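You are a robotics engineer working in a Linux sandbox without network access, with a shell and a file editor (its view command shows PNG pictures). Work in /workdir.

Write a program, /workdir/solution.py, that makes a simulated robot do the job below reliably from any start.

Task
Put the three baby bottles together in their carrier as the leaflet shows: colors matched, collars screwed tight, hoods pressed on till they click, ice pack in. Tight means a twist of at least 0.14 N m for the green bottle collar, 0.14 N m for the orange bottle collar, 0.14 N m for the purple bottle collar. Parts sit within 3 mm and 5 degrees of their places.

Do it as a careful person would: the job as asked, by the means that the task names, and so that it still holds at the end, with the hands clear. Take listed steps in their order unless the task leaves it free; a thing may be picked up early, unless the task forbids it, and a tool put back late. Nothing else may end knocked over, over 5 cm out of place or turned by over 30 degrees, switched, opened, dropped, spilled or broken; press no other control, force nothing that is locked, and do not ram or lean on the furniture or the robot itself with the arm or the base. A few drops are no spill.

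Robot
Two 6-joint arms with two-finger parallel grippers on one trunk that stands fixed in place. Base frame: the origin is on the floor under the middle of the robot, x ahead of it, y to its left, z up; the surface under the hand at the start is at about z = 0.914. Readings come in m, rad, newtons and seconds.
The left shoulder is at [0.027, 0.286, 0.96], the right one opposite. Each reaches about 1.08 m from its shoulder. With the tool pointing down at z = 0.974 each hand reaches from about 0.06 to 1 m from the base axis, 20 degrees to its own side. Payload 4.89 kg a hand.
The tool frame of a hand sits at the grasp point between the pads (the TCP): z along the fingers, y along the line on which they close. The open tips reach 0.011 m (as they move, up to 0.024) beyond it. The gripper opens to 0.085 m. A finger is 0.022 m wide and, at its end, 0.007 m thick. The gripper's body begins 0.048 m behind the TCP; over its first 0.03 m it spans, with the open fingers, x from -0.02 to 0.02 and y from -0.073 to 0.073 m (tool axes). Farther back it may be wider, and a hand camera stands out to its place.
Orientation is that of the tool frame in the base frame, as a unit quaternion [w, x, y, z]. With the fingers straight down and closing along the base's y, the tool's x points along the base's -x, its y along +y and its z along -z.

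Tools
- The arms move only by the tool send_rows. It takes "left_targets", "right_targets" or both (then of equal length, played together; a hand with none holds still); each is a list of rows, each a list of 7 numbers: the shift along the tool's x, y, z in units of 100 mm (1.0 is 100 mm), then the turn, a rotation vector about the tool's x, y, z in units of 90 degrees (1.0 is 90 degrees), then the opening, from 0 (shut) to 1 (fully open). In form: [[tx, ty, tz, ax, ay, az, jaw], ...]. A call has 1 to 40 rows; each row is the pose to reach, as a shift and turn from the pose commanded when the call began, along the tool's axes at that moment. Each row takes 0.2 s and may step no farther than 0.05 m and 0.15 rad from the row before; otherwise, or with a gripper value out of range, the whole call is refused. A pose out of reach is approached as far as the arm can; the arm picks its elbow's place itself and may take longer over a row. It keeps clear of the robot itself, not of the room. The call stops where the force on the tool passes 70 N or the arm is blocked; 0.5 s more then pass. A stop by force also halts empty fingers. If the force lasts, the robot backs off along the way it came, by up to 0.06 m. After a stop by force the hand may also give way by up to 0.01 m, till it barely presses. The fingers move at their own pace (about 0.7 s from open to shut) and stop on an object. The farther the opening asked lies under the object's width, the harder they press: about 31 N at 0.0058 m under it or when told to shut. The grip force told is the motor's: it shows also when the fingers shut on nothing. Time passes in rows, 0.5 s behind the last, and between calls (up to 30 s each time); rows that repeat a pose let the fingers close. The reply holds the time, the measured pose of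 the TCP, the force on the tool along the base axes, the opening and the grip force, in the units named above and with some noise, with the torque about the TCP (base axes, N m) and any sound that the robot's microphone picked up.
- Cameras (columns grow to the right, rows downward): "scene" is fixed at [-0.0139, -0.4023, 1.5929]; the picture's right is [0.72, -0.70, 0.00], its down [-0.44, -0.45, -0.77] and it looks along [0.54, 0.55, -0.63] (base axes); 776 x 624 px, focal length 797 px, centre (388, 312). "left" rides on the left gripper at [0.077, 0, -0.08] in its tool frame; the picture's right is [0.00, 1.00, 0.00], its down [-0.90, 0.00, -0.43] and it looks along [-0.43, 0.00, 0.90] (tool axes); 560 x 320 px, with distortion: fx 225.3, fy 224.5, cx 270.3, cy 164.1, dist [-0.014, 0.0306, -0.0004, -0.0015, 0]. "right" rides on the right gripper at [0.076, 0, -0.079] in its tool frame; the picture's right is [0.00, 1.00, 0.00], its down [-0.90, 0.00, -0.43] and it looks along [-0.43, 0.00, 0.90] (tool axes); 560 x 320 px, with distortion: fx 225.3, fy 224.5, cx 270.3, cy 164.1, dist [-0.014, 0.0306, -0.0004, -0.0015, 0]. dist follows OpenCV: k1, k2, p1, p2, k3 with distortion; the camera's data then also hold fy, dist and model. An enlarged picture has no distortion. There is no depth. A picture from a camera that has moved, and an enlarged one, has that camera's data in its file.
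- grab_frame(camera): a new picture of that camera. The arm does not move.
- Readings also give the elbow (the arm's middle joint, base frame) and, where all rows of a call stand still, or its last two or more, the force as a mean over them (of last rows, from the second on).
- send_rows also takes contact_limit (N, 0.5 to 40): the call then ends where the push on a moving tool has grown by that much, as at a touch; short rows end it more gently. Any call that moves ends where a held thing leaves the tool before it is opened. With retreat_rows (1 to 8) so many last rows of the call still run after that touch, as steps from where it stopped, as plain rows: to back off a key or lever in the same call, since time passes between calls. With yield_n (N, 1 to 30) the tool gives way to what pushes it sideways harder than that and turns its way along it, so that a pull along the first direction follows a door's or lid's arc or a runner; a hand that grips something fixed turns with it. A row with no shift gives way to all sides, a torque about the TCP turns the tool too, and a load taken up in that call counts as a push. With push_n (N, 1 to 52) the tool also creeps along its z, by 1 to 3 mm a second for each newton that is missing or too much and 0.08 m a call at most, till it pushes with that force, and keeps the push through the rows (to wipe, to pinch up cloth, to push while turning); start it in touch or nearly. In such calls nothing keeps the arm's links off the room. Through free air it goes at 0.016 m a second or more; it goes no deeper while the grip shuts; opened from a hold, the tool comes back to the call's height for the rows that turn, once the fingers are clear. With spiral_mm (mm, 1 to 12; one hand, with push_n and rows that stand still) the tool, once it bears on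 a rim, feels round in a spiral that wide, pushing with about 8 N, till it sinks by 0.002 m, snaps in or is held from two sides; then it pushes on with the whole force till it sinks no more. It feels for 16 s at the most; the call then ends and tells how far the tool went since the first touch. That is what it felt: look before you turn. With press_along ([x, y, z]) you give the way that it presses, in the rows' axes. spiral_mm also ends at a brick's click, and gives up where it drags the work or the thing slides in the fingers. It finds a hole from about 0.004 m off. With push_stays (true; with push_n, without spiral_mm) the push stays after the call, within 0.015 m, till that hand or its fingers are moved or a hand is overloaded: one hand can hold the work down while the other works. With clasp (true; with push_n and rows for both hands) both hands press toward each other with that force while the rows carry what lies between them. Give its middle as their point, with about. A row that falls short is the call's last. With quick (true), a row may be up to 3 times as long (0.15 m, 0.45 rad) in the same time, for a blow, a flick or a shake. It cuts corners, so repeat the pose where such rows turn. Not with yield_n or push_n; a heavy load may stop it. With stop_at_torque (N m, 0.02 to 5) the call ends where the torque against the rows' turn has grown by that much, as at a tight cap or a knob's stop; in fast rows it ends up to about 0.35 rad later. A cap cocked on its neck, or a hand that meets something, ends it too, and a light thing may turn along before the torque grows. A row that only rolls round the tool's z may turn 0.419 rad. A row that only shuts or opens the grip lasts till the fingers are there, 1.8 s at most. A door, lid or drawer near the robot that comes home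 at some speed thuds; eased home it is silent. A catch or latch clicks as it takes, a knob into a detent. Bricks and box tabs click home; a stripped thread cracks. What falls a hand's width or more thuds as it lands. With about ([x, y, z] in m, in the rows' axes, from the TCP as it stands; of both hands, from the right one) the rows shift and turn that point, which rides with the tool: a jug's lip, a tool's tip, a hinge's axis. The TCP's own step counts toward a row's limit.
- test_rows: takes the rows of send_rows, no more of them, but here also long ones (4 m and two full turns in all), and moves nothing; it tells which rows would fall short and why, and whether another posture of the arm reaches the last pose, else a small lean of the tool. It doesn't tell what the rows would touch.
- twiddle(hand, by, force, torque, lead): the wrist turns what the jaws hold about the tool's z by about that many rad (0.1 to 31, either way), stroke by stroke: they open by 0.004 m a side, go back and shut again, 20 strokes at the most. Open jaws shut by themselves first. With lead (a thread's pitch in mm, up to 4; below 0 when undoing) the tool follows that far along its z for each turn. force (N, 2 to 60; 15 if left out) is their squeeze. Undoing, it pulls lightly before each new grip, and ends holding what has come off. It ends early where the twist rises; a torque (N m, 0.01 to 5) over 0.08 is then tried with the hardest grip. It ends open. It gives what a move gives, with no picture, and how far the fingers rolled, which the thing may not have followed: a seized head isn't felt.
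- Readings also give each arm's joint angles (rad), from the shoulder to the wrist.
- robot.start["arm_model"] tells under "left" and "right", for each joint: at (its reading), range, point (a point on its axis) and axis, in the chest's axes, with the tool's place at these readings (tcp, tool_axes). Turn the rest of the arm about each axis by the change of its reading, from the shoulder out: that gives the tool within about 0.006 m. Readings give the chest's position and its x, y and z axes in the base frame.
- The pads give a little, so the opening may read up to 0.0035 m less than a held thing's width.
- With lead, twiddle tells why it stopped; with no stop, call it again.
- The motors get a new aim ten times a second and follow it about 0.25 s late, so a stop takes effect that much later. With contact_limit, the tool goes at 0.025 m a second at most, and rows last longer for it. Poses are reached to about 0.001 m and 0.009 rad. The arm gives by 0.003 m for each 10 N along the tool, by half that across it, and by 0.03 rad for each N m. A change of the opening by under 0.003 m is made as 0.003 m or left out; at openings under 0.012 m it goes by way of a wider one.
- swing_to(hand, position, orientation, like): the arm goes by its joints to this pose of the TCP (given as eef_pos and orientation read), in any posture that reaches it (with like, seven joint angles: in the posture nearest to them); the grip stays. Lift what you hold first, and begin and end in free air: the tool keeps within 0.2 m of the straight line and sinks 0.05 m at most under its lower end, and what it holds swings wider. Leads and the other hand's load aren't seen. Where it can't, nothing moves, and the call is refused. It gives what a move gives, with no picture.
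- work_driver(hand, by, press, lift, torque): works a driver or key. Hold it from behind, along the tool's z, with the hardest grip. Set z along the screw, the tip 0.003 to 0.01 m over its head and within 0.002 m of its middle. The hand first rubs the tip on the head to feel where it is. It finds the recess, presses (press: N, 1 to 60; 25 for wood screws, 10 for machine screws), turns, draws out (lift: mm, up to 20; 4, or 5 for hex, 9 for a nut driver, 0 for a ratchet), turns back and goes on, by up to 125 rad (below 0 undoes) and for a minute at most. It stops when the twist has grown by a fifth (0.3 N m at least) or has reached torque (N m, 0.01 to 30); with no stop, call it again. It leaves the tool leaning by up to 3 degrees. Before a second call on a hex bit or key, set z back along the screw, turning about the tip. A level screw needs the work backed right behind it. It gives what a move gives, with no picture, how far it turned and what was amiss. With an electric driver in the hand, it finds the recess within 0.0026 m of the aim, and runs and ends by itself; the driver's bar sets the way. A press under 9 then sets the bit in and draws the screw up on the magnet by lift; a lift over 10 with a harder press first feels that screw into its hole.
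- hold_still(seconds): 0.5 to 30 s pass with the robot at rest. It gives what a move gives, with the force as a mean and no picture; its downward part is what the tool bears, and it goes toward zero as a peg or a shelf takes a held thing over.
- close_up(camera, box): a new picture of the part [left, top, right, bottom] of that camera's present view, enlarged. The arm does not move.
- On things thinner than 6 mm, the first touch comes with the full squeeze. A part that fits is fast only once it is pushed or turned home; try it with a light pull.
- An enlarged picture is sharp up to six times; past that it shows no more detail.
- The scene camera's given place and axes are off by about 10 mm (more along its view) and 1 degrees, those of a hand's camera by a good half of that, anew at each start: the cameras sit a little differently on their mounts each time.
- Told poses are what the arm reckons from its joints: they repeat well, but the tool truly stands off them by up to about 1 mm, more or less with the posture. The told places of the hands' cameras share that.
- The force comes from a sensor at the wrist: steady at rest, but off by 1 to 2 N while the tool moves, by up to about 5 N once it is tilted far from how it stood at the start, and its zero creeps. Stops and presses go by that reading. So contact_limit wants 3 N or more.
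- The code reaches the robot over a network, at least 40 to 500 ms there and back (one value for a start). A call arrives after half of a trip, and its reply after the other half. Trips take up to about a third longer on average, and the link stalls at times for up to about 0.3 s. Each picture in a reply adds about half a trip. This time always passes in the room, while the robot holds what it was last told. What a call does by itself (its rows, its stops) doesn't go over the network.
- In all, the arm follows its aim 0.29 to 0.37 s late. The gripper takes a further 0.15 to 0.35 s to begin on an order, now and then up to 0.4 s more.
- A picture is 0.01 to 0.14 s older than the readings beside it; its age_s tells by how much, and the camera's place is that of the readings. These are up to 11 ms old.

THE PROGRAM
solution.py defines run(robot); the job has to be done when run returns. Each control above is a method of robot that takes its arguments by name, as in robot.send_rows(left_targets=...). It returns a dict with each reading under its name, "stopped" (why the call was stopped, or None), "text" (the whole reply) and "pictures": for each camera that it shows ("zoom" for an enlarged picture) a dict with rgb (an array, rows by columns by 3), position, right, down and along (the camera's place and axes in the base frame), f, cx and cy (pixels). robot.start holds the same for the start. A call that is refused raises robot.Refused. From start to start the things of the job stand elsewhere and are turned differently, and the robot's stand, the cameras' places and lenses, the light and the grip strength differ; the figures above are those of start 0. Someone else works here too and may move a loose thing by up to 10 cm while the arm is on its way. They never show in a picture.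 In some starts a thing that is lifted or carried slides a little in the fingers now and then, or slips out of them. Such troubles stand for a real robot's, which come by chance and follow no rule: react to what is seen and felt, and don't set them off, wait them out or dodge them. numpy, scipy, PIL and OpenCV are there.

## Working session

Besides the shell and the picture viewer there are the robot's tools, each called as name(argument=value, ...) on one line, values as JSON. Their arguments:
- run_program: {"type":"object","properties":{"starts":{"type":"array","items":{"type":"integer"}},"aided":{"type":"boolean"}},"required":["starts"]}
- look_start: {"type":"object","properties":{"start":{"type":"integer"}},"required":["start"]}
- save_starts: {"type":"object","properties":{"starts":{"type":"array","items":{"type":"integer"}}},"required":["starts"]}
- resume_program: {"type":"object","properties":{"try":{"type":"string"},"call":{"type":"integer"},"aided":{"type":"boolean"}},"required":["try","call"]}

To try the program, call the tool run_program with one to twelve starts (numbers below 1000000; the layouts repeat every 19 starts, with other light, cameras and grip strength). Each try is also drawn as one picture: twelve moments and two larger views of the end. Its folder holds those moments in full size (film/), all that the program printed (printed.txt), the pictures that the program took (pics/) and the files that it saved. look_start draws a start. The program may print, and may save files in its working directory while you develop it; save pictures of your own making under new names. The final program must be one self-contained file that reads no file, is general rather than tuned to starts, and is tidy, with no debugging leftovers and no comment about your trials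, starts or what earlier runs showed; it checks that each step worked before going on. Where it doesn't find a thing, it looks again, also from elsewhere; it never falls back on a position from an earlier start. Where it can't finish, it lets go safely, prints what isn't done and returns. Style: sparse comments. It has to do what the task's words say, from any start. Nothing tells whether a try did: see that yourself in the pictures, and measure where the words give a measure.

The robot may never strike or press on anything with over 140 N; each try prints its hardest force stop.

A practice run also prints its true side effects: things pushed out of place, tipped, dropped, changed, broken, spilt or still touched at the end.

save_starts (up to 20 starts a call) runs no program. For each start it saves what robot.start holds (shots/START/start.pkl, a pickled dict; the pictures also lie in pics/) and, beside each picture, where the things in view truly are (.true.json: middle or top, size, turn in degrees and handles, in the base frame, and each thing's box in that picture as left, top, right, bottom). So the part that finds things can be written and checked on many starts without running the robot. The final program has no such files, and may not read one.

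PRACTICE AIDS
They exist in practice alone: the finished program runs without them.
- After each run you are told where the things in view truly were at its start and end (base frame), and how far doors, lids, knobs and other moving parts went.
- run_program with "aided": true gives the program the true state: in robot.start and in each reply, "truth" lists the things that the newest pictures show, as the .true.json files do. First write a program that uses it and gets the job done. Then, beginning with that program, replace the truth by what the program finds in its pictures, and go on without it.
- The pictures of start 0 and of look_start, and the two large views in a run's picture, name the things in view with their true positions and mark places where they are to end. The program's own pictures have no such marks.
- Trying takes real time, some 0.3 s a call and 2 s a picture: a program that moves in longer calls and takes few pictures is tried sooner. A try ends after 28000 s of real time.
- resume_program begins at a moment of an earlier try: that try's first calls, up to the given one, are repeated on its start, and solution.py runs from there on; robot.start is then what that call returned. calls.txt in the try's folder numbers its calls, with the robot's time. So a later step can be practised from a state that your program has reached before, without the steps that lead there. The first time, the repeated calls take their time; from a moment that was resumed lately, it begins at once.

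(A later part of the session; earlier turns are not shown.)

```bash
cd /workdir && cat src/d_world.py
```

```text
@dataclass(frozen=True)
class Kind:
    width: float  # between the pads
    opening: float  # to pass round it
    tips: tuple  # heights over its foot where the fingertips may end
    entry: float  # height of its foot before it meets anything in the carrier
    seat: float  # height of its foot once it is set in place
    slack: float  # how far above that it may seem to come to rest
    trust: float  # the least score at which it counts as seen
    tilts: tuple  # degrees at which it can lie


KINDS = {
    "bottle": Kind(0.051, 0.075, (0.055, 0.02), 0.950, 0.920, 0.008, 0.18, (90, 180)),
    "vent": Kind(0.0148, 0.046, (0.0885,), 1.030, 0.945, 0.003, 0.45, (81,)),
    "nipple": Kind(0.0245, 0.050, (0.004,), 1.044, 1.032, 0.003, 0.36, (109,)),
    "collar": Kind(0.044, 0.062, (0.001, -0.005), 1.073, 1.025, 0.003, 0.45, (90, 180)),
    "hood": Kind(0.043, 0.062, (0.003, -0.004), 1.073, 1.0364, 0.0015, 0.45, (90, 112, 180)),
    "ice pack": Kind(0.0195, 0.038, (0.055,), 1.035, 0.919, 0.008, 0.4, (90,)),
    "carrier": Kind(0, 0, (), 0, TABLE, 0, 0.33, ()),
}
CARRIER_TOP = 0.950
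RACK_FLOOR = 0.928
SAFE_AREA = np.array([[0.385, -0.31], [0.655, 0.51]])  # well within the edges of the worktop
CELL = 0.002
MARGINS = ((0, 9.0), (2, 2.0), (4, 0.8), (7, 0.3))  # in cells, with the cost of coming closer


@dataclass(eq=False)
class Part:
    kind: str
    colour: str
    well: str = ""
    body: Body = None
    lost: bool = True
    handled: bool = False
    placed: bool = False
    sunk: float = 0.0

    def __post_init__(self):
        self.spec = KINDS[self.kind]
        self.shape = shape_of(self.kind, self.colour)

    def __str__(self):
        return f"{self.well} {self.kind}".strip()

    def showing(self, body):
        """The body without what a rack or a bottle hides of it."""
        hidden = self.kind == "vent" and body.tilt < 0.4
        return Body(self.shape[2 * hidden:], body.pos, body.rot)

    def rests(self, tipped):
        if self.kind == "carrier":
            return resting(self.shape, headings(18))
        if self.kind == "ice pack":
            ways = [np.eye(3)] + [turn([np.pi / 2, 0, 0]), turn([0, np.pi / 2, 0])] * tipped
            return resting(self.shape, [heading @ way for way in ways for heading in headings(10, np.pi)])
        bodies = resting(self.shape, [np.eye(3)], RACK_FLOOR if self.kind == "vent" else TABLE)
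        ways = [heading @ turn([0, np.radians(tilt), 0]) for tilt in self.spec.tilts * tipped
                for heading in headings(1 if tilt == 180 else 16)]
        return [self.showing(body) for body in bodies + resting(self.shape, ways)]

    def freedom(self, body):
        turns = self.kind in ("carrier", "ice pack") or 0.2 < body.tilt < 3
        return sliding(0.02, 0.3 * turns)

    def tidied(self, body):
        """The whole body, with a level y axis if it is round."""
        axis = body.rot[:, 2]
        if self.kind in ("carrier", "ice pack"):
            return Body(self.shape, body.pos, body.rot, body.score)
        rot = turn(np.arctan2(axis[1], axis[0]) * UP) @ turn([0, body.tilt, 0])
        return Body(self.shape, body.pos, rot, body.score)

    def grips(self):
        """Ways to hold it: cost, tool pose and width."""
        body, width = self.body, self.spec.width
        if self.kind == "ice pack":
            yield from self.pack_grips()
            return
        pitches = np.radians([0, -10, 10, -20] if body.tilt < 0.1 else np.arange(-170, 21, 5))
        sides = np.arange(24) * np.pi / 12 if abs(np.sin(body.tilt)) < 0.5 else (0, np.pi)
        for side, pitch, tips, bite in product(sides, pitches, self.spec.tips, (0.014, 0.008, 0.004)):
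            rot = body.rot @ down(side, pitch)
            if rot[2, 2] < -0.7 and (pitch or bite == 0.008):
                point = body.at(UP * (tips + bite * abs(np.cos(pitch)) + 0.011 * abs(np.sin(pitch))))
                cost = 3 * abs(pitch) - 30 * bite + (tips != self.spec.tips[0])
                yield cost, point - (fingertip(width) - bite) * rot[:, 2], rot, width
        if body.tilt > 1 and self.kind != "vent":
            yield from self.pinches()

    def pinches(self):
        """Holds that only serve to lift it out of a tight spot."""
        points = np.concatenate(self.body.hulls())
        tips = max(points[:, 2].min() + 0.003, points[:, 2].max() - 0.036)
        for heading in headings(24):
            low, high = (points @ heading).min(0), (points @ heading).max(0)
            width = high[1] - low[1]
            if width < 0.075:
                slant = abs(np.prod(self.body.rot[:, 2] @ heading[:, :2]))
                pos = at_height(heading @ (low + high) / 2, tips + fingertip(width))
                yield 10 + 4 * slant, pos, heading @ down(), width

    def pack_grips(self):
        """Standing, it is held near one end, so that the hand passes between two hoods."""
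        body, width = self.body, self.spec.width
        flat = abs(body.rot[2, 1]) > 0.7
        if body.tilt < 0.3:
            for rot in (body.rot @ down(), body.rot @ down(np.pi)):
                yield 0, body.middle + 0.039 * rot[:, 0] - (0.0175 + fingertip(width)) * rot[:, 2], rot, width
            return
        width = 0.0745 if flat else width
        for side, pitch, out, bite in product((1, -1), (0.25, 0.35, 0.45, 0.55), (0.02, 0.035), (0.006, 0.003, 0)):
            across = side * body.rot[:, 2 if flat else 1]
            rot = down(np.arctan2(across[1], across[0]) - np.pi / 2, pitch)
            ahead = unit(at_height(rot[:, 2], 0))
            point = body.middle - out * ahead if flat else body.middle + out * UP - 0.015 * ahead
            top_down = ahead @ body.rot[:, 2] > 0.5
            yield 1 - pitch - 30 * bite + 4 * top_down, point - (fingertip(width) - bite) * rot[:, 2], rot, width

    def stances(self, closing):
        """Directions in its own frame that may point up when it is put down, each with a cost."""
        if self.kind == "ice pack":
            ways = (0, UP), (6, np.eye(3)[0]), (6, -np.eye(3)[0])
            return [(cost, top) for cost, top in ways if abs(top @ closing) < 0.5]
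        lying = [(8, self.body.rot[2])] * bool(self.body.tilt > 1)
        if self.kind == "vent":
            return lying
        slants = (0, 0.1) if self.kind == "bottle" else (0, 0.15, 0.3)
        tilts = [(3 * slant, slant) for slant in slants] + [(6, np.radians(self.spec.tilts[0]))]
        return [(cost, turn(sign * tilt * closing) @ UP) for cost, tilt in tilts for sign in (1, -1)] + lying


def cells(points):
    return ((points[..., :2] - WORK_AREA[0]) / CELL).astype(np.int32)


def under(heights, points):
    column, row = np.clip(cells(points), 0, np.array(heights.shape[::-1]) - 1).T
    return heights[row, column]


def disc(radius):
    return cv2.getStructuringElement(cv2.MORPH_ELLIPSE, (2 * radius + 1,) * 2)


@cache
def hand_points(opening):
    """Points all over the hand while it opens from a hold."""
    body = np.concatenate([circle(0.038, z)[::2] for z in (-0.078, -0.3)]) * [1, 1.13, 1]
    camera = np.array(list(product((0.03, 0.098), (-0.022, 0.022), (-0.065, -0.105))))
    hulls = finger_hulls(opening) + finger_hulls(opening - 0.008) + [body, camera]
    pairs = np.array([pair for hull in hulls for pair in combinations(hull, 2)])
    return np.linspace(pairs[:, 0], pairs[:, 1], 9).reshape(-1, 3)


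class World:
    """What is known of the things on the worktop."""

    def __init__(self):
        self.carrier = Part("carrier", "orange")
        self.parts = [Part("bottle", well, well) for well in reversed(COLOURS)]  # the far well is filled first
        self.parts += [Part(kind, {"vent": "teal", "nipple": "pale"}.get(kind, well), well)
                       for kind in ("vent", "nipple", "collar", "hood") for well in COLOURS]
        self.parts.append(Part("ice pack", "blue"))
        self.plane = grid(*WORK_AREA, CELL, TABLE)
        self.rack = Body([], np.zeros(3), np.eye(3))
        self.leaflet = np.zeros(self.plane.shape[:2], np.float32)

    def part(self, kind, well):
        return next(part for part in self.parts if (part.kind, part.well) == (kind, well))

    def seat(self, part):
        carrier = self.carrier.body
        spot = [0.078 * (COLOURS.index(part.well) - 1), -0.016] if part.well else [0, 0.0465]
        return Body(part.shape, at_height(carrier.at(np.r_[spot, 0]), part.spec.seat - part.sunk), carrier.rot)

    def bodies(self, but=()):
        return [(part, self.seat(part) if part.placed else part.body) for part in [self.carrier] + self.parts
                if part not in but and (part.placed or not part.lost)]

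    def covers(self):
        return [hull for part in self.parts if part.placed for hull in self.seat(part).hulls()]

    def beneath(self, part, body):
        """The carrier and the placed parts under a body, if that is over the part's place."""
        if part is self.carrier or self.carrier.lost or norm((self.seat(part).middle - body.middle)[:2]) > 0.025:
            return []
        return [self.carrier] + [other for other in self.parts if other.placed and other.well == part.well]

    def in_place(self, part):
        seat = self.seat(part)
        off = part.body.middle - seat.middle
        return norm(off[:2]) < 0.004 and abs(off[2]) < 0.006 and part.body.tilt < 0.12

    def clashes(self, part, body):
        """Whether a body would stand where another thing does."""
        others = self.bodies(but=[part] + self.beneath(part, body))
        hulls = [hull for _, other in others for hull in other.hulls()] + self.rack.hulls() * (part.kind != "vent")
        heights = np.maximum(self.heights(hulls), self.leaflet)
        return sample(heights, cells(body.middle)) > np.concatenate(body.hulls())[:, 2].min() + 0.008

    def askew(self, part, views):
        """Bodies that sit crooked or high on a part's place."""
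        seat = part.showing(self.seat(part))
        twists = [np.r_[lift * UP, heading @ [0, 0.15, 0]] for lift in (0.005, 0.015, 0.03) for heading in headings(4)]
        freedom = loose(0.003, 0.1, 0.1 * (part.kind == "ice pack"))
        return [examine(seat.moved(twist, seat.middle), views, freedom) for twist in twists]

    def identify(self, part, views, tipped=False):
        """Look for a part in some views; True if it was found."""
        rests = part.rests(tipped)
        if tipped and part is not self.carrier:
            rests += [Body(rest.shape, rest.pos + (CARRIER_TOP - TABLE) * UP, rest.rot) for rest in rests]
        bodies = search(rests, part.colour, views, part.freedom, 40 if tipped else 14)
        if part.body and self.beneath(part, part.body):
            bodies += self.askew(part, views)
        doubt = 0 if part.handled else 0.06  # per radian of tilt
        for body in sorted(bodies, key=lambda body: doubt * body.tilt - body.score):
            plain = body.score > max(part.spec.trust, 0.33 * (body.tilt > 1))
            if plain and (part is self.carrier or not self.clashes(part, body)):
                if part.handled and part.kind == "ice pack" and not self.beneath(part, body):
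                    body = right_way_up(body, views, lettering, 0)
                if part.handled and part.kind == "collar" and np.sin(body.tilt) < 0.2:
                    body = right_way_up(body, views, hole, 0.15)
                part.body, part.lost = part.tidied(body), False
                return True
        return False

    def note_rack(self):
        feet = [part.body.pos for part in self.parts if part.kind == "vent" and not part.lost and part.body.tilt < 0.4]
        if len(feet) > 1:
            first, last = max(combinations(feet, 2), key=lambda pair: norm(pair[0] - pair[1]))
            heading = turn(np.arctan2(*(last - first)[1::-1]) * UP)
            shape = [block("pale", (-90, 90), (-27, 27), (0, 100))]
            self.rack = Body(shape, at_height((first + last) / 2, TABLE), heading)

    def way_out(self, body):
        """The shift that frees a body which lies partly under the rack."""
        along, across, up = np.concatenate(body.within(self.rack.pos, self.rack.rot).hulls()).T
        side = np.sign(across.mean())
        inside = np.abs(along).min() < 0.09 and up.min() < 0.03
        return inside * max(0.035 - (side * across).min(), 0) * side * self.rack.rot[:, 1]

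    def note_leaflet(self, views):
        """The largest patch of the worktop that is hidden in all views lies under the leaning leaflet."""
        seen = [view.sees(self.plane) for view in views]
        bare = [mask & (sample(view.map("worktop"), view.project(self.plane)) > 0.5) for view, mask in zip(views, seen)]
        known = (cv2.dilate(self.relief(), disc(14)) > 0) | (self.plane[..., 1] < -0.42)
        hidden = (np.any(seen, 0) & ~np.any(bare, 0) & ~known).astype(np.uint8)
        hidden = cv2.morphologyEx(cv2.morphologyEx(hidden, cv2.MORPH_OPEN, disc(3)), cv2.MORPH_CLOSE, disc(5))
        count, labels, stats, _ = cv2.connectedComponentsWithStats(hidden)
        if count > 1:
            patch = self.plane[labels == 1 + np.argmax(stats[1:, cv2.CC_STAT_AREA])]
            cv2.fillConvexPoly(self.leaflet, cv2.convexHull(cells(patch)), 1.0)
            self.leaflet *= TABLE + np.minimum(0.02 + 1.8 * CELL * np.cumsum(self.leaflet, 1), 0.24)

    def heights(self, hulls):
        heights = np.zeros_like(self.leaflet)
        for hull in sorted(hulls, key=lambda hull: hull[:, 2].max()):
            cv2.fillConvexPoly(heights, cv2.convexHull(cells(hull)), float(hull[:, 2].max()))
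        return heights

    def relief(self, but=()):
        """How high things stand over each cell of the worktop."""
        hulls = [hull for _, body in self.bodies(but) for hull in body.hulls()]
        return np.maximum(self.heights(hulls + self.rack.hulls()), self.leaflet)

    def crowding(self, but):
        """A function that rates how close some points come to the things around; the lowest may brush them."""
        relief = self.relief(but)
        reliefs = [(cv2.dilate(relief, disc(margin)), cost) for margin, cost in MARGINS]

        def cost_of(points):
            lowest = points[:, 2].min()
            if lowest < TABLE + 0.0003 or np.any(under(relief, points) > np.maximum(points[:, 2], lowest + 0.035)):
                return np.inf
            return next((cost for heights, cost in reliefs if np.any(under(heights, points) > points[:, 2])), 0.0)
        return cost_of

    def free_spots(self, near, but):
        """Roomy places on the worktop, the handiest first."""
        room = cv2.distanceTransform((self.relief(but) == 0).astype(np.uint8), cv2.DIST_L2, 5)[::15, ::15] * CELL
        spots = self.plane[::15, ::15]
        cost = norm(spots - near) - 6 * np.minimum(room, 0.085)
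        roomy = (room > 0.045) & np.all((spots[..., :2] > SAFE_AREA[0]) & (spots[..., :2] < SAFE_AREA[1]), -1)
        return spots[roomy][np.argsort(cost[roomy])]
```

```bash
cd /workdir && head -c 29000 src/e_job.py
```

```text
HOVER = 0.07 * UP
TWIST = 0.19
SWING_SPOT = np.array([0.42, 0.3, 1.25])
WAITING = np.array([0.45, -0.14, 1.15]), down(0.6)
ZONES = {"left": np.array([0.49, 0.38, 0]), "right": np.array([0.49, -0.06, 0])}
# Place, yaw, pitch and roll of the views that are taken round a spot.
SURVEY = (((0, 0, 1.24), 0, 0, 0), ((0.02, 0.03, 1.2), 1.4, 0, 0), ((-0.04, -0.09, 1.18), 0.2, 0, -0.35),
          ((0.02, -0.02, 1.21), -1.4, 0, 0), ((-0.04, 0.06, 1.19), -0.2, -0.15, 0.35))


def yaw_of(rot):
    return np.arctan2(-rot[0, 1], rot[1, 1])


class Job:
    def __init__(self, robot):
        self.rig = Rig(robot)
        self.left, self.right = Arm(self.rig, "left"), Arm(self.rig, "right")
        self.world = World()
        self.undone = {}

    def use(self, arm):
        (self.right if arm is self.left else self.left).park()
        return arm

    def arm_for(self, point):
        return self.use(self.left if point[1] > 0.18 else self.right)

    def arms_for(self, part, point):
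        """Both arms; first one that reaches straight over the part's place, else the one on the point's side."""
        over = at_height(self.world.seat(part).pos, 1.11)
        arms = (self.left, self.right) if point[1] > 0.18 else (self.right, self.left)
        return sorted(arms, key=lambda arm: not arm.reaches(over, self.facing()))

    def facing(self, yaw=0.0):
        """Pointing down, with the camera over the carrier's labels."""
        return down(yaw_of(self.world.carrier.body.rot) + np.pi / 2 + yaw)

    # Looking

    def look_round(self, arm, spot):
        views = []
        spot = at_height(np.clip(spot, [0.42, -0.52, 0], [0.62, 0.5, 0]), 0)
        for place, *angles in SURVEY:
            arm.travel(spot + place, down(*angles), place[2])
            views.append(arm.look())
        return views

    def survey(self):
        pictures = self.rig.robot.start["pictures"]
        first = {arm: arm.view(pictures[arm.side]) for arm in (self.right, self.left)}
        views = []
        for arm, view in first.items():
            own = [view] + self.look_round(self.use(arm), ZONES[arm.side])
            arm.camera = calibrate(own, ZONES[arm.side] + [0.03, -0.04 * (arm is self.left), 0])
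            views += [view.adjust(*arm.camera) for view in own]
        world = self.world
        for part in [world.carrier] + world.parts[::-1]:
            world.identify(part, views)
        world.note_rack()
        world.note_leaflet(views)
        if world.carrier.lost:
            self.seek(world.carrier)

    def seek(self, part, arm=None):
        """Look round where a part was last, then all over the worktop."""
        part.lost = True
        spots = [np.array([0.5, y, 0]) for y in (0.18, 0.42, -0.06, -0.28, -0.5)]
        if part.body is not None:
            spots = [part.body.middle] + sorted(spots, key=lambda spot: norm(spot - part.body.pos))
        for spot in spots:
            if arm is None or arm.sign * spot[1] > -0.2:
                if self.world.identify(part, self.look_round(arm or self.arm_for(spot), spot), tipped=True):
                    return
        raise DeadEnd(f"the {part} was not found")

    def follow(self, part, arm):
        """Measure a loose part anew; how far it is from where it was thought to be, or None if it is gone."""
        if arm.rot[2, 2] > -0.92:  # the camera would look too flatly along the worktop
            return 0.0
        view = arm.look()
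        body = part.showing(part.body)
        near = fit(body, [view], 0.1 * part.freedom(body), body.middle, reaches=(4, 3, 2))
        seen = fit(body, [view], part.freedom(body), body.middle)
        if advantage(seen, near, view) < 0.25:
            seen = near
        if seen.score > 0.65 * part.spec.trust and worktop_share(seen, [view]) < 0.6:
            part.body = part.tidied(seen)
            return norm(seen.middle - body.middle) + 0.03 * norm(turn_between(body.rot, seen.rot))
        glare = part.colour == "pale" and worktop_share(body, [view]) < 0.2
        return 0.0 if glare else None

    def follow_carrier(self, arm, view):
        """Measure the carrier anew; False if it was not where it had been."""
        carrier, before = self.world.carrier, self.world.carrier.body
        seen = fit(before, [view], sliding(0.01, 0.1), covers=self.world.covers())
        if seen.score < carrier.spec.trust:
            self.seek(carrier, arm)
            return False
        carrier.body = seen
        return norm(seen.pos - before.pos) < 0.008

    def locate(self, part, view):
        """Where the axis of a placed part is."""
        play = 0.001 if part.kind == "bottle" else 0.002
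        return fit(self.world.seat(part), [view], sliding(play), reaches=(4, 3, 2)).pos

    def target(self, part, view, guide="bottle"):
        """Where a part belongs; what goes on a bottle follows that bottle or its collar."""
        seat = self.world.seat(part)
        if part.kind not in ("bottle", "ice pack"):
            seat.pos = at_height(self.locate(self.world.part(guide, part.well), view), seat.pos[2])
        return seat

    def measure_hold(self, arm, view, wary):
        """Find out how the part sits in the fingers; when wary, less evidence will do to show that it has slid."""
        self.check_hold(arm)
        across, closing, along = arm.rot.T
        pads, view.covers = arm.pos + 0.012 * along, []
        shifts = np.c_[[0.002 * closing, 0.001 * UP, 0.002 * across], np.zeros((3, 3))]
        freedom = np.vstack([shifts * [[1], [1], [0.15]], np.r_[0, 0, 0, 0.05 * closing]])
        best = before = arm.caught.carried(arm.pos, arm.rot)
        steady = fit(before, [view], freedom[:2], reaches=(4, 3, 2))
        lead = 0.2 if wary else 0.45
        for drop, swing in product(np.arange(0, 0.026, 0.005), (0, -0.15, 0.15, -0.3, 0.3)):
            guess = steady.moved(np.r_[-drop * UP, swing * closing], pads)
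            slid = fit(guess, [view], freedom[:3 + bool(swing)], pads, reaches=(4, 2))
            gain = advantage(slid, steady, view) - 0.35 * bool(swing)
            if gain > lead and (swing or before.pos[2] - slid.pos[2] > arm.part.spec.slack + 0.0015):
                best, lead = slid, gain
        seen = fit(best, [view], shifts[::2], reaches=(4, 3, 2))
        arm.caught, arm.held = best.within(arm.pos, arm.rot), seen.within(arm.pos, arm.rot)
        view.covers = seen.hulls()

    # Handling

    def check_hold(self, arm):
        if arm.read("grasp_force") < 3 or arm.gap < arm.opening + 0.0015:
            raise Trouble(f"the {arm.part} is not in the hand")

    def choose(self, arm, options, but, crowded=False):
        """The cheapest of some (cost, pos, rot, opening, ...) that the arm reaches with room for the hand."""
        crowding = self.world.crowding(but)
        best, least = None, 40
        for cost, pos, rot, opening, *rest in sorted(options, key=lambda option: option[0]):
            if cost >= least:
                break
            cost += 0 if crowded else crowding(pos + hand_points(opening) @ rot.T)
            if cost < least and arm.reaches(pos, rot) and arm.reaches(pos + 0.012 * UP, rot):
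                cost += 5 * crowding(arm.links(pos, rot))
                if cost < least and arm.clears_body(pos, rot):
                    best, least = (pos, rot, opening, *rest), cost
        return best

    def plan_grip(self, arm, part, barred):
        """The best grip; one is dearer for each time that the hand met something from that side."""
        own, choices = np.concatenate(part.body.hulls()), []
        for cost, pos, rot, width in part.grips():
            cost += 0.4 * abs(yaw_of(rot)) + 4 * sum(rot[:, 0] @ other[:, 0] > 0.5 for other in barred)
            local = (own - pos) @ rot
            if not np.any((local[:, 2] < -0.046) & (np.abs(local[:, 0]) < 0.03)):
                for extra, opening in ((0, max(part.spec.opening, width + 0.015)), (2.5, width + 0.008)):
                    choices.append((cost + extra, pos, rot, min(opening, 0.085), width))
        return self.choose(arm, choices, [part] + self.world.beneath(part, part.body))

    def take(self, part):
        """Grip a part, looking at it from above and again between the fingers."""
        barred = []
        for attempt in range(7):
            if part.lost:
                self.seek(part)
            plans = ((arm, self.plan_grip(arm, part, barred)) for arm in self.arms_for(part, part.body.pos))
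            arm, grip = next((plan for plan in plans if plan[1]), (None, None))
            if arm is None:
                raise DeadEnd(f"there is no room to grip the {part}")
            pos, rot, opening, width = grip
            hold = part.body.within(pos, rot)
            self.use(arm).opening = opening
            arm.travel(at_height(pos, CLEAR), rot, CLEAR)
            if not arm.descend(pos + HOVER, rot):
                barred.append(rot)
                continue
            shift = self.follow(part, arm)
            part.lost = shift is None
            if part.lost or shift > 0.012:
                continue
            pos, rot = hold.frame_for(part.body)
            arm.settle(pos + HOVER, arm.lean(pos + HOVER, rot))
            if not arm.descend(pos, rot):
                barred.append(rot)
                part.lost = True
                continue
            shift = self.follow(part, arm)
            part.lost = shift is None and attempt < 2  # later on, the grip has to tell
            if part.lost or (shift or 0) > 0.004:
                continue
            part.lost = part.handled = True
            if self.squeeze(arm, width, fallen=part.body.tilt > 1):
                hold.pos = hold.pos + (part.body.within(arm.pos, arm.rot).middle - hold.middle) * [1, 0, 1]
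                arm.part, arm.caught, arm.held = part, hold, hold
                return arm
            barred.append(rot)
            arm.grip(opening)
        raise DeadEnd(f"the {part} could not be gripped")

    def squeeze(self, arm, width, fallen):
        """Close on a thing of some width; one that has fallen over may turn between the fingers first."""
        for give in (0, 0.005, 0.01, 0.015) if fallen else (0,):
            arm.grip(max(width - give - SQUEEZE, 0.004))
            if arm.read("grasp_force") > 3 and arm.gap > arm.opening + 0.0025:
                return arm.gap < width + 0.0035
        return False

    def draw_clear(self, arm):
        """Draw a fallen part out from under the rack, or else in from the edge, before it is lifted."""
        shift, start = self.world.way_out(arm.load), arm.pos + 0.006 * UP
        if not shift.any():
            middle, crowding = arm.load.middle[:2], self.world.crowding([arm.part])
            inward = at_height(np.clip(middle, (SAFE_AREA[0, 0], -1), (1, SAFE_AREA[1, 1])) - middle, 0)
            steps = np.linspace(0, inward, 6)
            shift = [shift, *takewhile(lambda step: crowding(arm.points(start + step, arm.rot)) < 1, steps)][-1]
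        if norm(shift) > 0.005:
            arm.feel(start)
            arm.feel(start + shift)

    def carry_height(self, arm, pos, rot):
        """The least height at which the arm and its load get over to a pose, well clear of everything."""
        relief = cv2.dilate(np.maximum(self.world.relief([arm.part]), TABLE + 0.025), disc(9))
        needs = [z + (under(relief, points) - points[:, 2]).max() + 0.025 for z, points in arm.sweep(pos, rot)]
        return np.clip(max(needs), pos[2], 1.22)

    def lift(self, arm, goal):
        """Lift the held part as high as it takes to get to a goal, and see how it sits in the fingers."""
        arm.rise(self.carry_height(arm, *arm.held.frame_for(goal)))
        arm.rows(np.zeros((1, 6)))
        self.measure_hold(arm, arm.look(), wary=arm.part.body.tilt > 0.2)

    def carry(self, arm, goal):
        pos, rot = arm.held.frame_for(goal)
        near = norm((pos - arm.pos)[:2]) < 0.02 and norm(turn_between(arm.rot, rot)) < 0.5
        arm.travel(pos, rot, 0 if near else self.carry_height(arm, pos, rot))

    def lower(self, arm, pos, rot, limit=5):
        """Lower the held part till it bears; how far above pos that was."""
        if not arm.reaches(arm.pos, rot):
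            arm.feel(pos + 0.012 * UP, arm.lean(pos + 0.012 * UP, rot))
        arm.feel(pos - 0.014 * UP, rot, limit)
        self.check_hold(arm)
        return arm.pos[2] - pos[2]

    def release(self, arm):
        if arm.held is not None:
            arm.part.body = arm.load
        arm.part = arm.held = None
        arm.grip(arm.opening + RELEASE)

    def set_down(self, arm):
        """Put the held part down as nearly upright as the grip allows, or else back where it was."""
        part = arm.part
        spots = self.world.free_spots((arm.load.middle + self.world.seat(part).middle) / 2, [part])[:8]
        opening = arm.opening + RELEASE
        options = [(12, *arm.held.frame_for(part.body), opening, part.body)]
        for cost, top in part.stances(arm.held.rot[1]):
            stance = Rotation.align_vectors([UP], [top])[0].as_matrix()
            rests = resting(part.shape, [heading @ stance for heading in headings(12)])
            for rest, (rank, spot) in product(rests, enumerate(spots)):
                body = Body(part.shape, rest.pos + at_height(spot - rest.middle, 0), rest.rot)
                pos, rot = arm.held.frame_for(body)
                if rot[2, 2] < -0.2:
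                    effort = 0.1 * rank + 0.4 * abs(yaw_of(rot)) * (rot[2, 2] < -0.9) - arm.outward(pos, rot)
                    options.append((cost + effort, pos, rot, opening, body))
        choice = self.choose(arm, options, [part])
        if choice is None:
            raise Trouble(f"there is no room to put the {part} down")
        body = choice[3]
        self.lift(arm, body.raised(0.05))
        self.carry(arm, body.raised(0.05))
        self.measure_hold(arm, arm.look(), wary=True)
        pos, rot = arm.held.frame_for(body)
        arm.move(pos + 0.025 * UP, rot, step=0.02)
        self.lower(arm, pos, rot)
        self.release(arm)
        arm.move(arm.pos + HOVER, rot, step=0.015, rest=1)

    def plan_seat(self, arm, seat):
        part = arm.part
        options = []
        for heading in headings(2 if part.kind == "ice pack" else 24):
            body = Body(seat.shape, seat.pos, seat.rot @ heading)
            pos, rot = arm.held.frame_for(body)
            cost = 0.5 * abs(wrap(yaw_of(rot) - yaw_of(self.facing()))) + 0.02 * norm(turn_between(arm.rot, rot))
            options.append((cost - 1.5 * arm.outward(pos, rot), pos, rot, arm.opening + RELEASE, body))
        choice = self.choose(arm, options, [part] + self.world.beneath(part, seat), crowded=part.kind == "ice pack")
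        if choice is None:
            raise Trouble(f"the hand cannot bring the {part} to its place")
        return choice[3].within(seat.pos, seat.rot)

    def insert(self, arm):
        """Bring the held part over its place, line it up by eye and lower it in."""
        part, spec = arm.part, arm.part.spec
        seat = self.world.seat(part)
        guide = "collar" if part.kind == "hood" else "bottle"
        way = self.plan_seat(arm, seat)
        entry = spec.entry - spec.seat
        self.lift(arm, way.carried(seat.pos, seat.rot).raised(entry + 0.025))
        for attempt in range(4):
            for height in (entry + 0.025, entry + 0.01):
                self.carry(arm, way.carried(seat.pos, seat.rot).raised(height))
                view = arm.look()
                self.measure_hold(arm, view, wary=attempt > 0)
                steady = self.follow_carrier(arm, view)
                seat = self.target(part, view, guide) if steady else self.world.seat(part)
            if not steady:
                continue
            pos, rot = arm.held.frame_for(way.carried(seat.pos, seat.rot))
            over = pos + (entry + 0.004) * UP
            arm.settle(over, arm.lean(over, rot))
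            short = self.lower(arm, pos, rot)
            if short > spec.slack:
                short = self.lower(arm, pos, rot, limit=9)
            if short > spec.slack and rot[2, 2] < -0.95:
                arm.rows(np.zeros((3, 6)), push_n=8, spiral_mm=4)
                short = self.lower(arm, at_height(arm.pos, pos[2]), arm.rot)
            if -0.012 < short < spec.slack + 0.0025:
                self.release(arm)
                return
            arm.rise(over[2] + 0.006)
        raise Trouble(f"the {part} did not go into its place")

    def confirm(self, arm, part):
        """Draw back and see that the part has stayed in its place."""
        spot, facing = (arm.pos, arm.rot) if part.kind == "ice pack" else (self.world.seat(part).pos, self.facing())
        height = 1.115 if arm.rot[2, 2] < -0.95 else 1.14
        arm.travel(at_height(spot, height), facing, height)
        view = arm.look()
        self.follow_carrier(arm, view)
        part.placed = self.seated(part, self.target(part, view), view)
        if not part.placed:
            raise Trouble(f"the {part} did not stay in its place")

    def seated(self, part, seat, view):
        if part.kind == "nipple":  # it is hard to see on the bottle, but it hides the vent
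            return sample(view.map("teal"), view.project(seat.at(np.outer([0.001, 0.011], UP)))).max() < 0.5
        if part.kind == "ice pack":  # caught on the rim, it would stick out of this outline
            outline = Polygon(view, seat.at(block("", (-61, 61), (-16, 16), (31, 75))[1])).samples()[0]
            if sample(view.map("blue") * view.map("open"), view.project(outline)).mean() > 0.03:
                return False
        seen = fit(part.showing(seat), [view], sliding(0.003), reaches=(5, 3, 2))
        return seen.score > 0.6 * part.spec.trust and norm(seen.pos - seat.pos) < 0.0035

    def install(self, part):
        """Bring a part to its place, starting over if it gets away."""
        part.lost, part.placed = part.lost or part.placed, False
        self.rig.clicked = False
        for _ in range(7):
            try:
                if part.lost:
                    self.seek(part)
                    part.placed = self.world.in_place(part)
                    if part.placed:
                        return
                arm = self.take(part)
                if part.body.tilt > 1:
                    self.draw_clear(arm)
                if -arm.held.rot[2, 2] > (0.5 if part.kind == "vent" else 0.9):
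                    self.insert(arm)
                    self.confirm(arm, part)
                    return
                self.set_down(arm)
            except DeadEnd:
                raise
            except Trouble as trouble:
                print(f"{part}: {trouble}")
            finally:
                self.let_go()
        raise Trouble("it could not be put in its place")

    def let_go(self):
        """Put down whatever is still held, and note where a fallen part was last."""
        for arm in (self.left, self.right):
            if arm.held is not None:
                try:
                    self.rig.call("hold_still", seconds=1.5)
                    self.check_hold(arm)
                    self.set_down(arm)
                except Trouble:
                    self.release(arm)

    # Collars and hoods

    def run_down(self, collar):
        """Spin a collar down its thread till it bears."""
        arm = self.use(self.arms_for(collar, collar.body.pos)[0])
        grip = at_height(self.over_bottle(arm, collar), 1.046)
        arm.move(grip, self.facing(), step=0.02)
        turned = 0.0
        for _ in range(7):
            arm.roll(arm.sign * arm.joints[5] - 2.5)
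            arm.settle(grip, down(yaw_of(arm.rot)))
            arm.grip(collar.spec.width - SQUEEZE)
            gripped, before = abs(arm.gap - collar.spec.width) < 0.003, arm.joints[5]
            bears = gripped and arm.roll(5, rate=0.15, push_n=9, stop_at_torque=0.07)["stopped"]
            turned += abs(arm.joints[5] - before)
            arm.grip(0.058)
            arm.go(grip)
            if turned > (9 if bears else 17) or not gripped:
                break
        arm.roll(arm.sign * arm.joints[5])
        arm.rise(1.11)
        if not gripped:
            raise Trouble("it is not on its bottle")
        collar.sunk = 0.005

    def over_bottle(self, arm, part):
        """Hover over a part's bottle and return where its axis is."""
        arm.opening = 0.06
        for _ in range(3):
            arm.travel(at_height(self.world.seat(part).pos, 1.11), self.facing(), 1.11)
            view = arm.look()
            if self.follow_carrier(arm, view):
                return self.target(part, view).pos
        raise Trouble("the carrier keeps moving")

    def hold_bottle(self, well):
        """Take a bottle in the left hand, from the front, so that it cannot spin."""
        arm, bottle = self.left, self.world.part("bottle", well)
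        options = []
        for skew in (0, 0.1, -0.1):
            rot = level(yaw_of(self.facing(skew)), 0.1)
            low = at_height(self.world.seat(bottle).pos, 0.98) - 0.008 * rot[:, 2]
            lower = arm.chain.solve(low, rot, [0.4, 0, 2.2, 0.6, -2, 0])
            upper = None if lower is None else arm.chain.solve(low + 0.16 * UP, rot, lower)
            if upper is not None:
                wrist_bend = min(abs(np.sin(lower[4])), abs(np.sin(upper[4])), 0.6)
                options.append((wrist_bend - 0.3 * abs(skew), low, rot, upper))
        if not options:
            raise Trouble("its bottle cannot be held")
        _, low, rot, joints = max(options, key=lambda option: option[0])
        arm.opening = 0.064
        if arm.joints[4] > 0:
            self.use(arm).travel(SWING_SPOT, down(), SWING_SPOT[2])
            arm.swing(low + 0.21 * UP, rot, joints)
        if not arm.go(low + 0.16 * UP, rot) or arm.feel(low, rot, limit=8):
            raise Trouble("the hand did not get round its bottle")
        arm.grip(0)
        if abs(arm.gap - bottle.spec.width) > 0.004:
            raise Trouble("its bottle was not caught")

    def leave_bottle(self):
        if self.left.pos[2] < 1.13:
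            self.left.grip(0.064)
            self.left.go(at_height(self.left.pos, 1.14), step=0.02)

    def stand_down(self):
        arm = self.left
        if arm.joints[4] < 0:
            self.leave_bottle()
            arm.go(at_height(arm.pos, 1.19))
            arm.swing(SWING_SPOT, down(), arm.chain.home)

    def tighten(self, collar):
        for again in range(3):
            try:
                if again:
                    self.stand_down()
                    self.over_bottle(self.use(self.right), collar)
                self.right.travel(*WAITING, 1.15)
                self.hold_bottle(collar.well)
                self.twist(self.right, collar)
                return
            except DeadEnd:
                raise
            except Trouble as trouble:
                print(f"{collar}: {trouble}")
            finally:
                self.right.grip(0.06)
                self.right.travel(*WAITING, 1.15)
                self.leave_bottle()
        raise Trouble("it did not come tight")

    def twist(self, arm, collar):
        """Turn a collar in small steps till the wrist feels the twist that is wanted."""
        arm.opening = 0.06
        arm.travel(at_height(self.world.seat(collar).pos, 1.11), self.facing(1.3), 1.11)
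        axis = at_height(self.locate(collar, arm.look()), 1.031)
        ways = (self.facing(1.3) @ turn([0, -pitch, 0]) for pitch in np.arange(0, 0.31, 0.05))
        rot = next((way for way in ways if arm.reaches(axis - 0.012 * way[:, 2], way)), None)
        if rot is None:
            raise Trouble("it is out of reach")
        pos = axis - 0.012 * rot[:, 2]
        arm.move(pos + 0.025 * UP, rot, step=0.02)
        if arm.feel(pos, rot) and arm.pos[2] > pos[2] + 0.004:
            raise Trouble("the hand did not get round it")
        for _ in range(9):
            idle = np.mean([arm.rows(np.zeros((2, 6)))["right_wrist_torque"][2] for _ in range(2)])
            arm.grip(0)
            if abs(arm.gap - collar.spec.width) > 0.004:
                raise Trouble("it was not caught")
            twists = [0.0]
            while wrap(yaw_of(rot) - yaw_of(arm.rot)) < 0.8 and len(twists) < 30:
                step = 0.04 if len(twists) > 3 and max(twists) < 0.1 else 0.02
                arm.go(rot=turn(-step * UP) @ arm.rot)
                twists.append(arm.read("wrist_torque")[2] - idle)
                if np.mean(twists[-2:]) > TWIST or twists[-1] > TWIST + 0.03:
                    return
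            arm.grip(0.06)
            arm.settle(pos, rot)
        raise DeadEnd("it keeps turning")

    def press(self, hood):
        """Push a hood down with the shut fingers till it clicks."""
        arm = self.use(self.arms_for(hood, hood.body.pos)[0])
        facing = self.facing()
        top = at_height(self.world.seat(hood).pos, 1.099)
        arm.travel(top + 0.02 * UP, facing, top[2] + 0.02)
        arm.grip(0)
        arm.feel(top, facing, limit=4)
        for force in (20, 35, 50):
            arm.rows(np.zeros((8, 6)), push_n=force)
            if self.rig.clicked:
                break
        arm.rise(CLEAR)
        if not self.rig.clicked:
            raise Trouble("it did not click")

    # The whole job

    def stage(self, kind, *steps):
        """Do some steps on each part of a kind; one that fails gets a second turn after the others."""
        broken = {part.well for part in self.undone}
        waiting = [part for part in self.world.parts if part.kind == kind and part.well not in broken]
        for part in waiting + waiting:
            if part in waiting:
                try:
                    for step in steps:
                        step(part)
                    waiting.remove(part)
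                    self.undone.pop(part, None)
                except Trouble as trouble:
                    self.undone[part] = trouble

    def assemble(self):
        self.survey()
        for kind in ("bottle", "vent", "nipple"):
            self.stage(kind, self.install)
        self.stage("collar", self.install, self.run_down)
        self.stage("collar", self.tighten)
        self.stand_down()
        self.stage("hood", self.install, self.press)
        self.stage("ice pack", self.install)

    def finish(self):
        self.let_go()
        self.stand_down()
        self.left.park()
        self.right.park()


def run(robot):
    job = Job(robot)
    for work in (job.assemble, job.finish):
        try:
            work()
        except Exception as trouble:  # whatever went wrong, the hands still let go and draw back
            print(f"Stopped: {trouble!r}")
    for part in job.world.parts:
        if part in job.undone or not part.placed:
            print(f"Not done: {part} ({job.undone.get(part, 'not reached')})")
```

```bash
cd /workdir && cat dev/ed.py dev/fake.py dev/t_w.py dev/odd.py dev/wrap.py build.sh; diff /tmp/src_024/e_job.py src/e_job.py | head -150
```

```text
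class F:
    def __init__(s,name): s.p=name if '/' in name else __import__('glob').glob(f'/workdir/src/{name}*.py')[0]; s.s=open(s.p).read()
    def rep(s,a,b):
        assert s.s.count(a)>=1,a
        s.s=s.s.replace(a,b); s.save(); return s
    def span(s,a,b,t):
        i=s.s.index(a); j=s.s.index(b,i+1) if b else len(s.s); s.s=s.s[:i]+t+s.s[j:]; s.save(); return s
    def save(s): open(s.p,'w').write(s.s)
"""A kinematic stand-in for the robot, to catch plain coding errors: planner only."""
from data import *
import pickle
S.Arm.clears_body=lambda s,p,r:True
def job(r):
    L=load(r); C=cal(r,L); ls=[l for l in L if l['tag'] in('survey','start') and l['cam']!='scene'][:12]; vs=[view(l,C) for l in ls]
    class R: start=pickle.load(open(f'/workdir/shots/{r.split("start")[1]}/start.pkl','rb'))
    J=S.Job(R); W=J.world
    for p in [W.carrier]+W.parts[::-1]: W.identify(p,vs)
    W.note_rack(); W.note_leaflet(vs); return J
def pose(J,arm,pos,rot,gap):
    J.rig.now=dict(J.rig.now); J.rig.now.update({arm.side+'_eef_pos':pos,arm.side+'_orientation':np.roll(S.Rotation.from_matrix(rot).as_quat(),1),arm.side+'_finger_gap':gap})
if __name__=='__main__':
  for r in RUNS[:int(sys.argv[1])]:
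    J=job(r); W=J.world; out=[]; t0=time.time()
    for p in W.parts:
        arm,g=next(((a,g) for a in J.arms_for(p,p.body.pos) if (g:=J.plan_grip(a,p))),(None,None))
        if g is None: out.append(f'{p}:NONE'); continue
        pos,rot,o,w=g; pose(J,arm,pos,rot,w); arm.opening=w-.006; arm.part=p; arm.held=p.body.within(pos,rot); p.lost=True; seat=W.seat(p)
        way=J.plan_seat(arm,seat); p2,r2=arm.held.frame_for(way.carried(seat.pos,seat.rot)); p.placed=True
        out.append(f"{p.kind[0]}{arm.side[0]}{np.degrees(S.yaw_of(rot)):.0f}{'*' if rot[2,2]>-.999 else ''}/{np.degrees(S.wrap(S.yaw_of(r2)-S.yaw_of(J.facing()))):.0f}"); arm.held=None
    print(r,round(time.time()-t0),*out)
from fake import *
def job2(r):
    L=load(r); cal={l['cam']:l['cal'] for l in L if 'cal' in l}
    ls=[l for l in L if (l['tag'].endswith('survey') or l['tag']=='start') and l['cam']!='scene']; vs=[view(l,cal) for l in ls]
    class R: start=pickle.load(open(f'/workdir/shots/{int(r.split("start")[1])%19}/start.pkl','rb'))
    J=S.Job(R); W=J.world
    for p in [W.carrier]+W.parts[::-1]: W.identify(p,vs)
    W.note_rack(); W.note_leaflet(vs); return J,L
if __name__=='__main__':
    J,L=job2('017_start47'); W=J.world
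    for p in W.parts[:13]: p.placed=True
    P=W.part('hood','orange'); P.lost=True; vs=[view2(l) for l in L if 533<l['n']<=550]; print(W.identify(P,vs,True))
    cr=W.crowding([P]); pts=np.concatenate([S.hand_points(g) for g in (.062,.043)])
    for c,pos,rot,w in P.grips(): print(round(c,2),pos*1e3,rot[:,2],rot[:,0],cr(pos+pts@rot.T),[a.reaches(pos,rot) for a in (J.left,J.right)],J.right.reaches(pos,rot) and cr(J.right.links(pos,rot)))
    cv2.imwrite('/tmp/a.png',np.hstack([draw(v,[P.body],z=1,crop=False) for v in vs[:3]]))
import sys,re,glob
for d in sorted(glob.glob(f'/workdir/runs/{sys.argv[1]}*')):
    print('==',d.split('/')[-1]); last=None; k=0; name=''; T=[]
    for l in open(d+'/trace.txt'):
        l=re.sub(r' +',' ',l.strip()).replace('true tilt','tt').replace('measure_hold','mh').replace('; the commanded pose is now the measured one','')
        w=l.split(); odd=True
        if len(w)<3: continue
        e=re.search(r'err \[([^\]]*)\]',l); e=[float(x) for x in e.group(1).split()] if e else [0,0,0]
        big=max(map(abs,e[:2]))>3.5 or abs(e[2])>4
        if w[2]=='follow': odd=big or 'None' in l or float(w[w.index('shift')+1])>3.5
        elif w[2]=='mh': odd=big or abs(float(w[w.index('pitch')+1]))>3
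        elif w[2]=='lower': odd=abs(float(w[4]))>3
        elif w[2]=='take': name=' '.join(w[3:5]); odd='lean 0' not in l
        elif w[2]=='confirm': odd=big
        elif w[2]=='follow_carrier': odd=w[3]=='False' or float(w[4])<.43
        elif w[2]=='tighten': T.append(l[l.index('['):].replace(' ','').replace('0.','.')); odd=False
        elif w[2] in('test','roll','run_down','hold_bottle','press','survey') or 'heard: snap' in l: odd=False
        if odd:
            k+=1
            if k<=int(sys.argv[2]): print(' ',(l+(' <'+name if w[2] in('mh','lower') else ''))[:170])
    print('  tq',*T)

import pickle, time, traceback, inspect
np.set_printoptions(precision=1, suppress=True, linewidth=200)
LOG, OUT, CALLS = [], [], [0]
def say(rig, *a): OUT.append(f"{rig.now['t']:6.1f} #{CALLS[0]} " + ' '.join(str(x) for x in a))
def where(): return '<'.join([f.function for f in inspect.stack(0)[2:9] if f.function not in ('w', 'look', 'run', 'stage', 'assemble', '<genexpr>', '_run')][:3])
_call = Rig.call
def call(self, name, **k):
    CALLS[0] += 1
    r = _call(self, name, **k)
    if 'left_eef_pos' in r and name != 'test_rows':
        ex = [l for l in r['text'].split('\n') if l and not l.startswith(('left_', 'right_', 'chest', 't:', 'left j', 'right j', 'stopped', 'hardest', 'stops so'))]
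        if ex or (r['stopped'] and 'changed by as much' not in r['stopped'] and 'stop_at_torque' not in k): say(self, '   !', name, where(), r['stopped'], ex)
    elif name == 'test_rows':
        if 'short' in r['text']: say(self, 'test', r['text'][:150].replace('\n', ' '))
    else:
        JOB.truth = r.get('truth', [])
        arm = getattr(JOB, k['camera'])
        LOG.append(dict(tag=where(), n=CALLS[0], cam=k['camera'], pic=r['pictures'][k['camera']], now={a: b for a, b in self.now.items() if a not in ('pictures', 'truth')}, truth=JOB.truth, cal=arm.camera,
                        held=arm.held and (str(arm.part), arm.held.pos, arm.held.rot)))
    return r
Rig.call = call
def err(part, body):
    key = {'bottle': part.well + ' travel', 'vent': 'vent', 'nipple': 'nipple', 'ice pack': 'ice', 'carrier': 'carrier'}.get(part.kind, part.well + ' bottle ' + part.kind)
    c = [t for t in JOB.truth if key in t['name']]
    if not c: return ''
    t = min(c, key=lambda t: norm(body.middle - t['centre']))
    return f"err {(body.middle - t['centre']) * 1e3} true tilt {t['tilt']}"
def after(cls, name, text):
    f = getattr(cls, name)
    def w(self, *a, **k):
        try: r = f(self, *a, **k)
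        except Trouble as e:
            say(JOB.rig, '   TROUBLE in', name, e); raise
        t = text(self, r, *a, **k)
        if t: say(JOB.rig, name, t)
        return r
    setattr(cls, name, w)
def pose(b): return f"{b.middle * 1e3} tilt {np.degrees(b.tilt):.0f} score {b.score:.2f}"
after(World, 'identify', lambda s, r, p, v, tipped=False: (tipped or not r) and f"{p} {r} {r and pose(p.body)} {r and err(p, p.body)}")
after(Job, 'survey', lambda s, r: ' '.join(f"{p.kind[0]}{p.body.score:.2f}" for p in [s.world.carrier] + s.world.parts if not p.lost))
after(Job, 'follow', lambda s, r, p, v: f"{p} shift {r if r is None else round(r * 1e3, 1)} {p.body.score:.2f} {err(p, p.body)}")
after(Job, 'take', lambda s, a, p: f"{p} {a.side} gap {a.gap} {a.read('grasp_force')} yaw {yaw_of(a.rot):.2f} lean {np.degrees(np.arccos(min(1, -a.rot[2, 2]))):.0f}")
after(Job, 'measure_hold', lambda s, r, a, v, wary: f"{a.held.middle * 1e3} pitch {np.degrees(np.arctan2(a.held.rot[0, 2], -a.held.rot[2, 2])):.1f} {a.hold_score:.2f} {err(a.part, a.load)}")
after(Job, 'follow_carrier', lambda s, r, a, v: (not r or s.world.carrier.body.score < .5) and f"{r} {s.world.carrier.body.score:.2f} {err(s.world.carrier, s.world.carrier.body)}")
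after(Job, 'lower', lambda s, r, a, p, R, limit=5: f"short {r * 1e3:.1f} yaw {wrap(yaw_of(a.rot) - yaw_of(s.facing())):.2f} F {a.read('ft_force')}")
after(Job, 'confirm', lambda s, r, a, p: f"{p} {err(p, s.world.seat(p))}")
after(Job, 'set_down', lambda s, r, a: f"{a.pos * 1e3} lean {np.degrees(np.arccos(min(1, -a.rot[2, 2]))):.0f}")
after(Job, 'run_down', lambda s, r, p: f"{p}")
after(Job, 'hold_bottle', lambda s, r, w: f"{w} F {s.left.read('ft_force')}")
after(Job, 'press', lambda s, r, p: f"{p}")
after(Job, 'tighten', lambda s, r, p: f"{p} {TQ}" + str(TQ.clear() or ''))
TQ = []
after(Arm, 'roll', lambda s, r, a, *b, **k: 'push_n' in k and f"stroke {s.pos[2]} {s.read('wrist_torque')[2]} j {s.joints[5]:.2f} {(r['stopped'] or '')[:60]}")
after(Arm, 'go', lambda s, r, *a, **k: 'rot' in k and not a and TQ.append(float(s.read('wrist_torque')[2])))
_within = Body.within
def within(self, pos, rot):
    for a in (JOB.left, JOB.right): a.hold_score = self.score
    return _within(self, pos, rot)
Body.within = within
_init = Job.__init__
def init(self, robot):
    global JOB
    JOB = self; self.truth = []; _init(self, robot)
    for c in ('left', 'right', 'scene'):
        if c in robot.start['pictures']: LOG.append(dict(tag='start', n=0, cam=c, pic=robot.start['pictures'][c], now={k: v for k, v in robot.start.items() if k not in ('pictures', 'truth')}, truth=robot.start.get('truth', [])))
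Job.__init__ = init
_run = run
def run(robot):
    t = time.time(); c = time.process_time()
    try: _run(robot)
    except Exception: print(traceback.format_exc()); OUT.append(traceback.format_exc())
    pickle.dump(LOG, open('log.pkl', 'wb')); open('trace.txt', 'w').write('\n'.join(OUT) + '\n')
    print('real', round(time.time() - t), 'cpu', round(time.process_time() - c), 'sim', JOB.rig.now['t'], 'calls', CALLS[0])
#!/bin/sh
cd /workdir; cat src/*.py "$@" > solution.py; python -c "import solution" && rm -rf __pycache__
2d1
< SQUEEZE, RELEASE = 0.006, 0.018
198d196
<             arm.grip(width - SQUEEZE)
200c198
<             if arm.read("grasp_force") > 3 and abs(arm.gap - width) < 0.0035:
---
>             if self.squeeze(arm, width, fallen=part.body.tilt > 1):
203a202
>             barred.append(rot)
207,211c206,241
<     def carry_height(self, arm):
<         """A height at which the held part passes over everything, even if it is turned upright."""
<         tallest = max([1.03] + [hull[:, 2].max() for hull in self.world.covers()])
<         offsets = arm.pos - np.concatenate(arm.load.hulls())
<         return max(CLEAR, tallest + 0.03 + (offsets[:, 2] if arm.load.tilt < 0.2 else norm(offsets)).max())
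---
>     def squeeze(self, arm, width, fallen):
>         """Close on a thing of some width; one that has fallen over may turn between the fingers first."""
>         for give in (0, 0.005, 0.01, 0.015) if fallen else (0,):
>             arm.grip(max(width - give - SQUEEZE, 0.004))
>             if arm.read("grasp_force") > 3 and arm.gap > arm.opening + 0.0025:
>                 return arm.gap < width + 0.0035
>         return False
> 
>     def draw_clear(self, arm):
>         """Draw a fallen part out from under the rack, or else in from the edge, before it is lifted."""
>         shift, start = self.world.way_out(arm.load), arm.pos + 0.006 * UP
>         if not shift.any():
>             middle, crowding = arm.load.middle[:2], self.world.crowding([arm.part])
>             inward = at_height(np.clip(middle, (SAFE_AREA[0, 0], -1), (1, SAFE_AREA[1, 1])) - middle, 0)
>             steps = np.linspace(0, inward, 6)
>             shift = [shift, *takewhile(lambda step: crowding(arm.points(start + step, arm.rot)) < 1, steps)][-1]
>         if norm(shift) > 0.005:
>             arm.feel(start)
>             arm.feel(start + shift)
> 
>     def carry_height(self, arm, pos, rot):
>         """The least height at which the arm and its load get over to a pose, well clear of everything."""
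>         relief = cv2.dilate(np.maximum(self.world.relief([arm.part]), TABLE + 0.025), disc(9))
>         needs = [z + (under(relief, points) - points[:, 2]).max() + 0.025 for z, points in arm.sweep(pos, rot)]
>         return np.clip(max(needs), pos[2], 1.22)
> 
>     def lift(self, arm, goal):
>         """Lift the held part as high as it takes to get to a goal, and see how it sits in the fingers."""
>         arm.rise(self.carry_height(arm, *arm.held.frame_for(goal)))
>         arm.rows(np.zeros((1, 6)))
>         self.measure_hold(arm, arm.look(), wary=arm.part.body.tilt > 0.2)
> 
>     def carry(self, arm, goal):
>         pos, rot = arm.held.frame_for(goal)
>         near = norm((pos - arm.pos)[:2]) < 0.02 and norm(turn_between(arm.rot, rot)) < 0.5
>         arm.travel(pos, rot, 0 if near else self.carry_height(arm, pos, rot))
245,246c275,277
<         pos, rot, _, body = choice
<         arm.travel(pos + HOVER, rot, self.carry_height(arm) + 0.04)
---
>         body = choice[3]
>         self.lift(arm, body.raised(0.05))
>         self.carry(arm, body.raised(0.05))
273,277c304,305
< 
<         def pose_at(seat):
<             return arm.held.frame_for(way.carried(seat.pos, seat.rot))
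< 
<         lifts = self.carry_height(arm) - pose_at(seat)[0][2], spec.entry + 0.01 - spec.seat
---
>         entry = spec.entry - spec.seat
>         self.lift(arm, way.carried(seat.pos, seat.rot).raised(entry + 0.025))
279,282c307,308
<             for lift in lifts:
<                 pos, rot = pose_at(seat)
<                 far = norm((pos - arm.pos)[:2]) > 0.02
<                 arm.travel(pos + lift * UP, rot, self.carry_height(arm) if far else 0)
---
>             for height in (entry + 0.025, entry + 0.01):
>                 self.carry(arm, way.carried(seat.pos, seat.rot).raised(height))
289,290c315,316
<             pos, rot = pose_at(seat)
<             over = pos + (spec.entry + 0.004 - spec.seat) * UP
---
>             pos, rot = arm.held.frame_for(way.carried(seat.pos, seat.rot))
>             over = pos + (entry + 0.004) * UP
337,339c363,364
<                 arm.rise(self.carry_height(arm))
<                 arm.rows(np.zeros((1, 6)))
<                 self.measure_hold(arm, arm.look(), wary=part.body.tilt > 0.2)
---
>                 if part.body.tilt > 1:
>                     self.draw_clear(arm)
```

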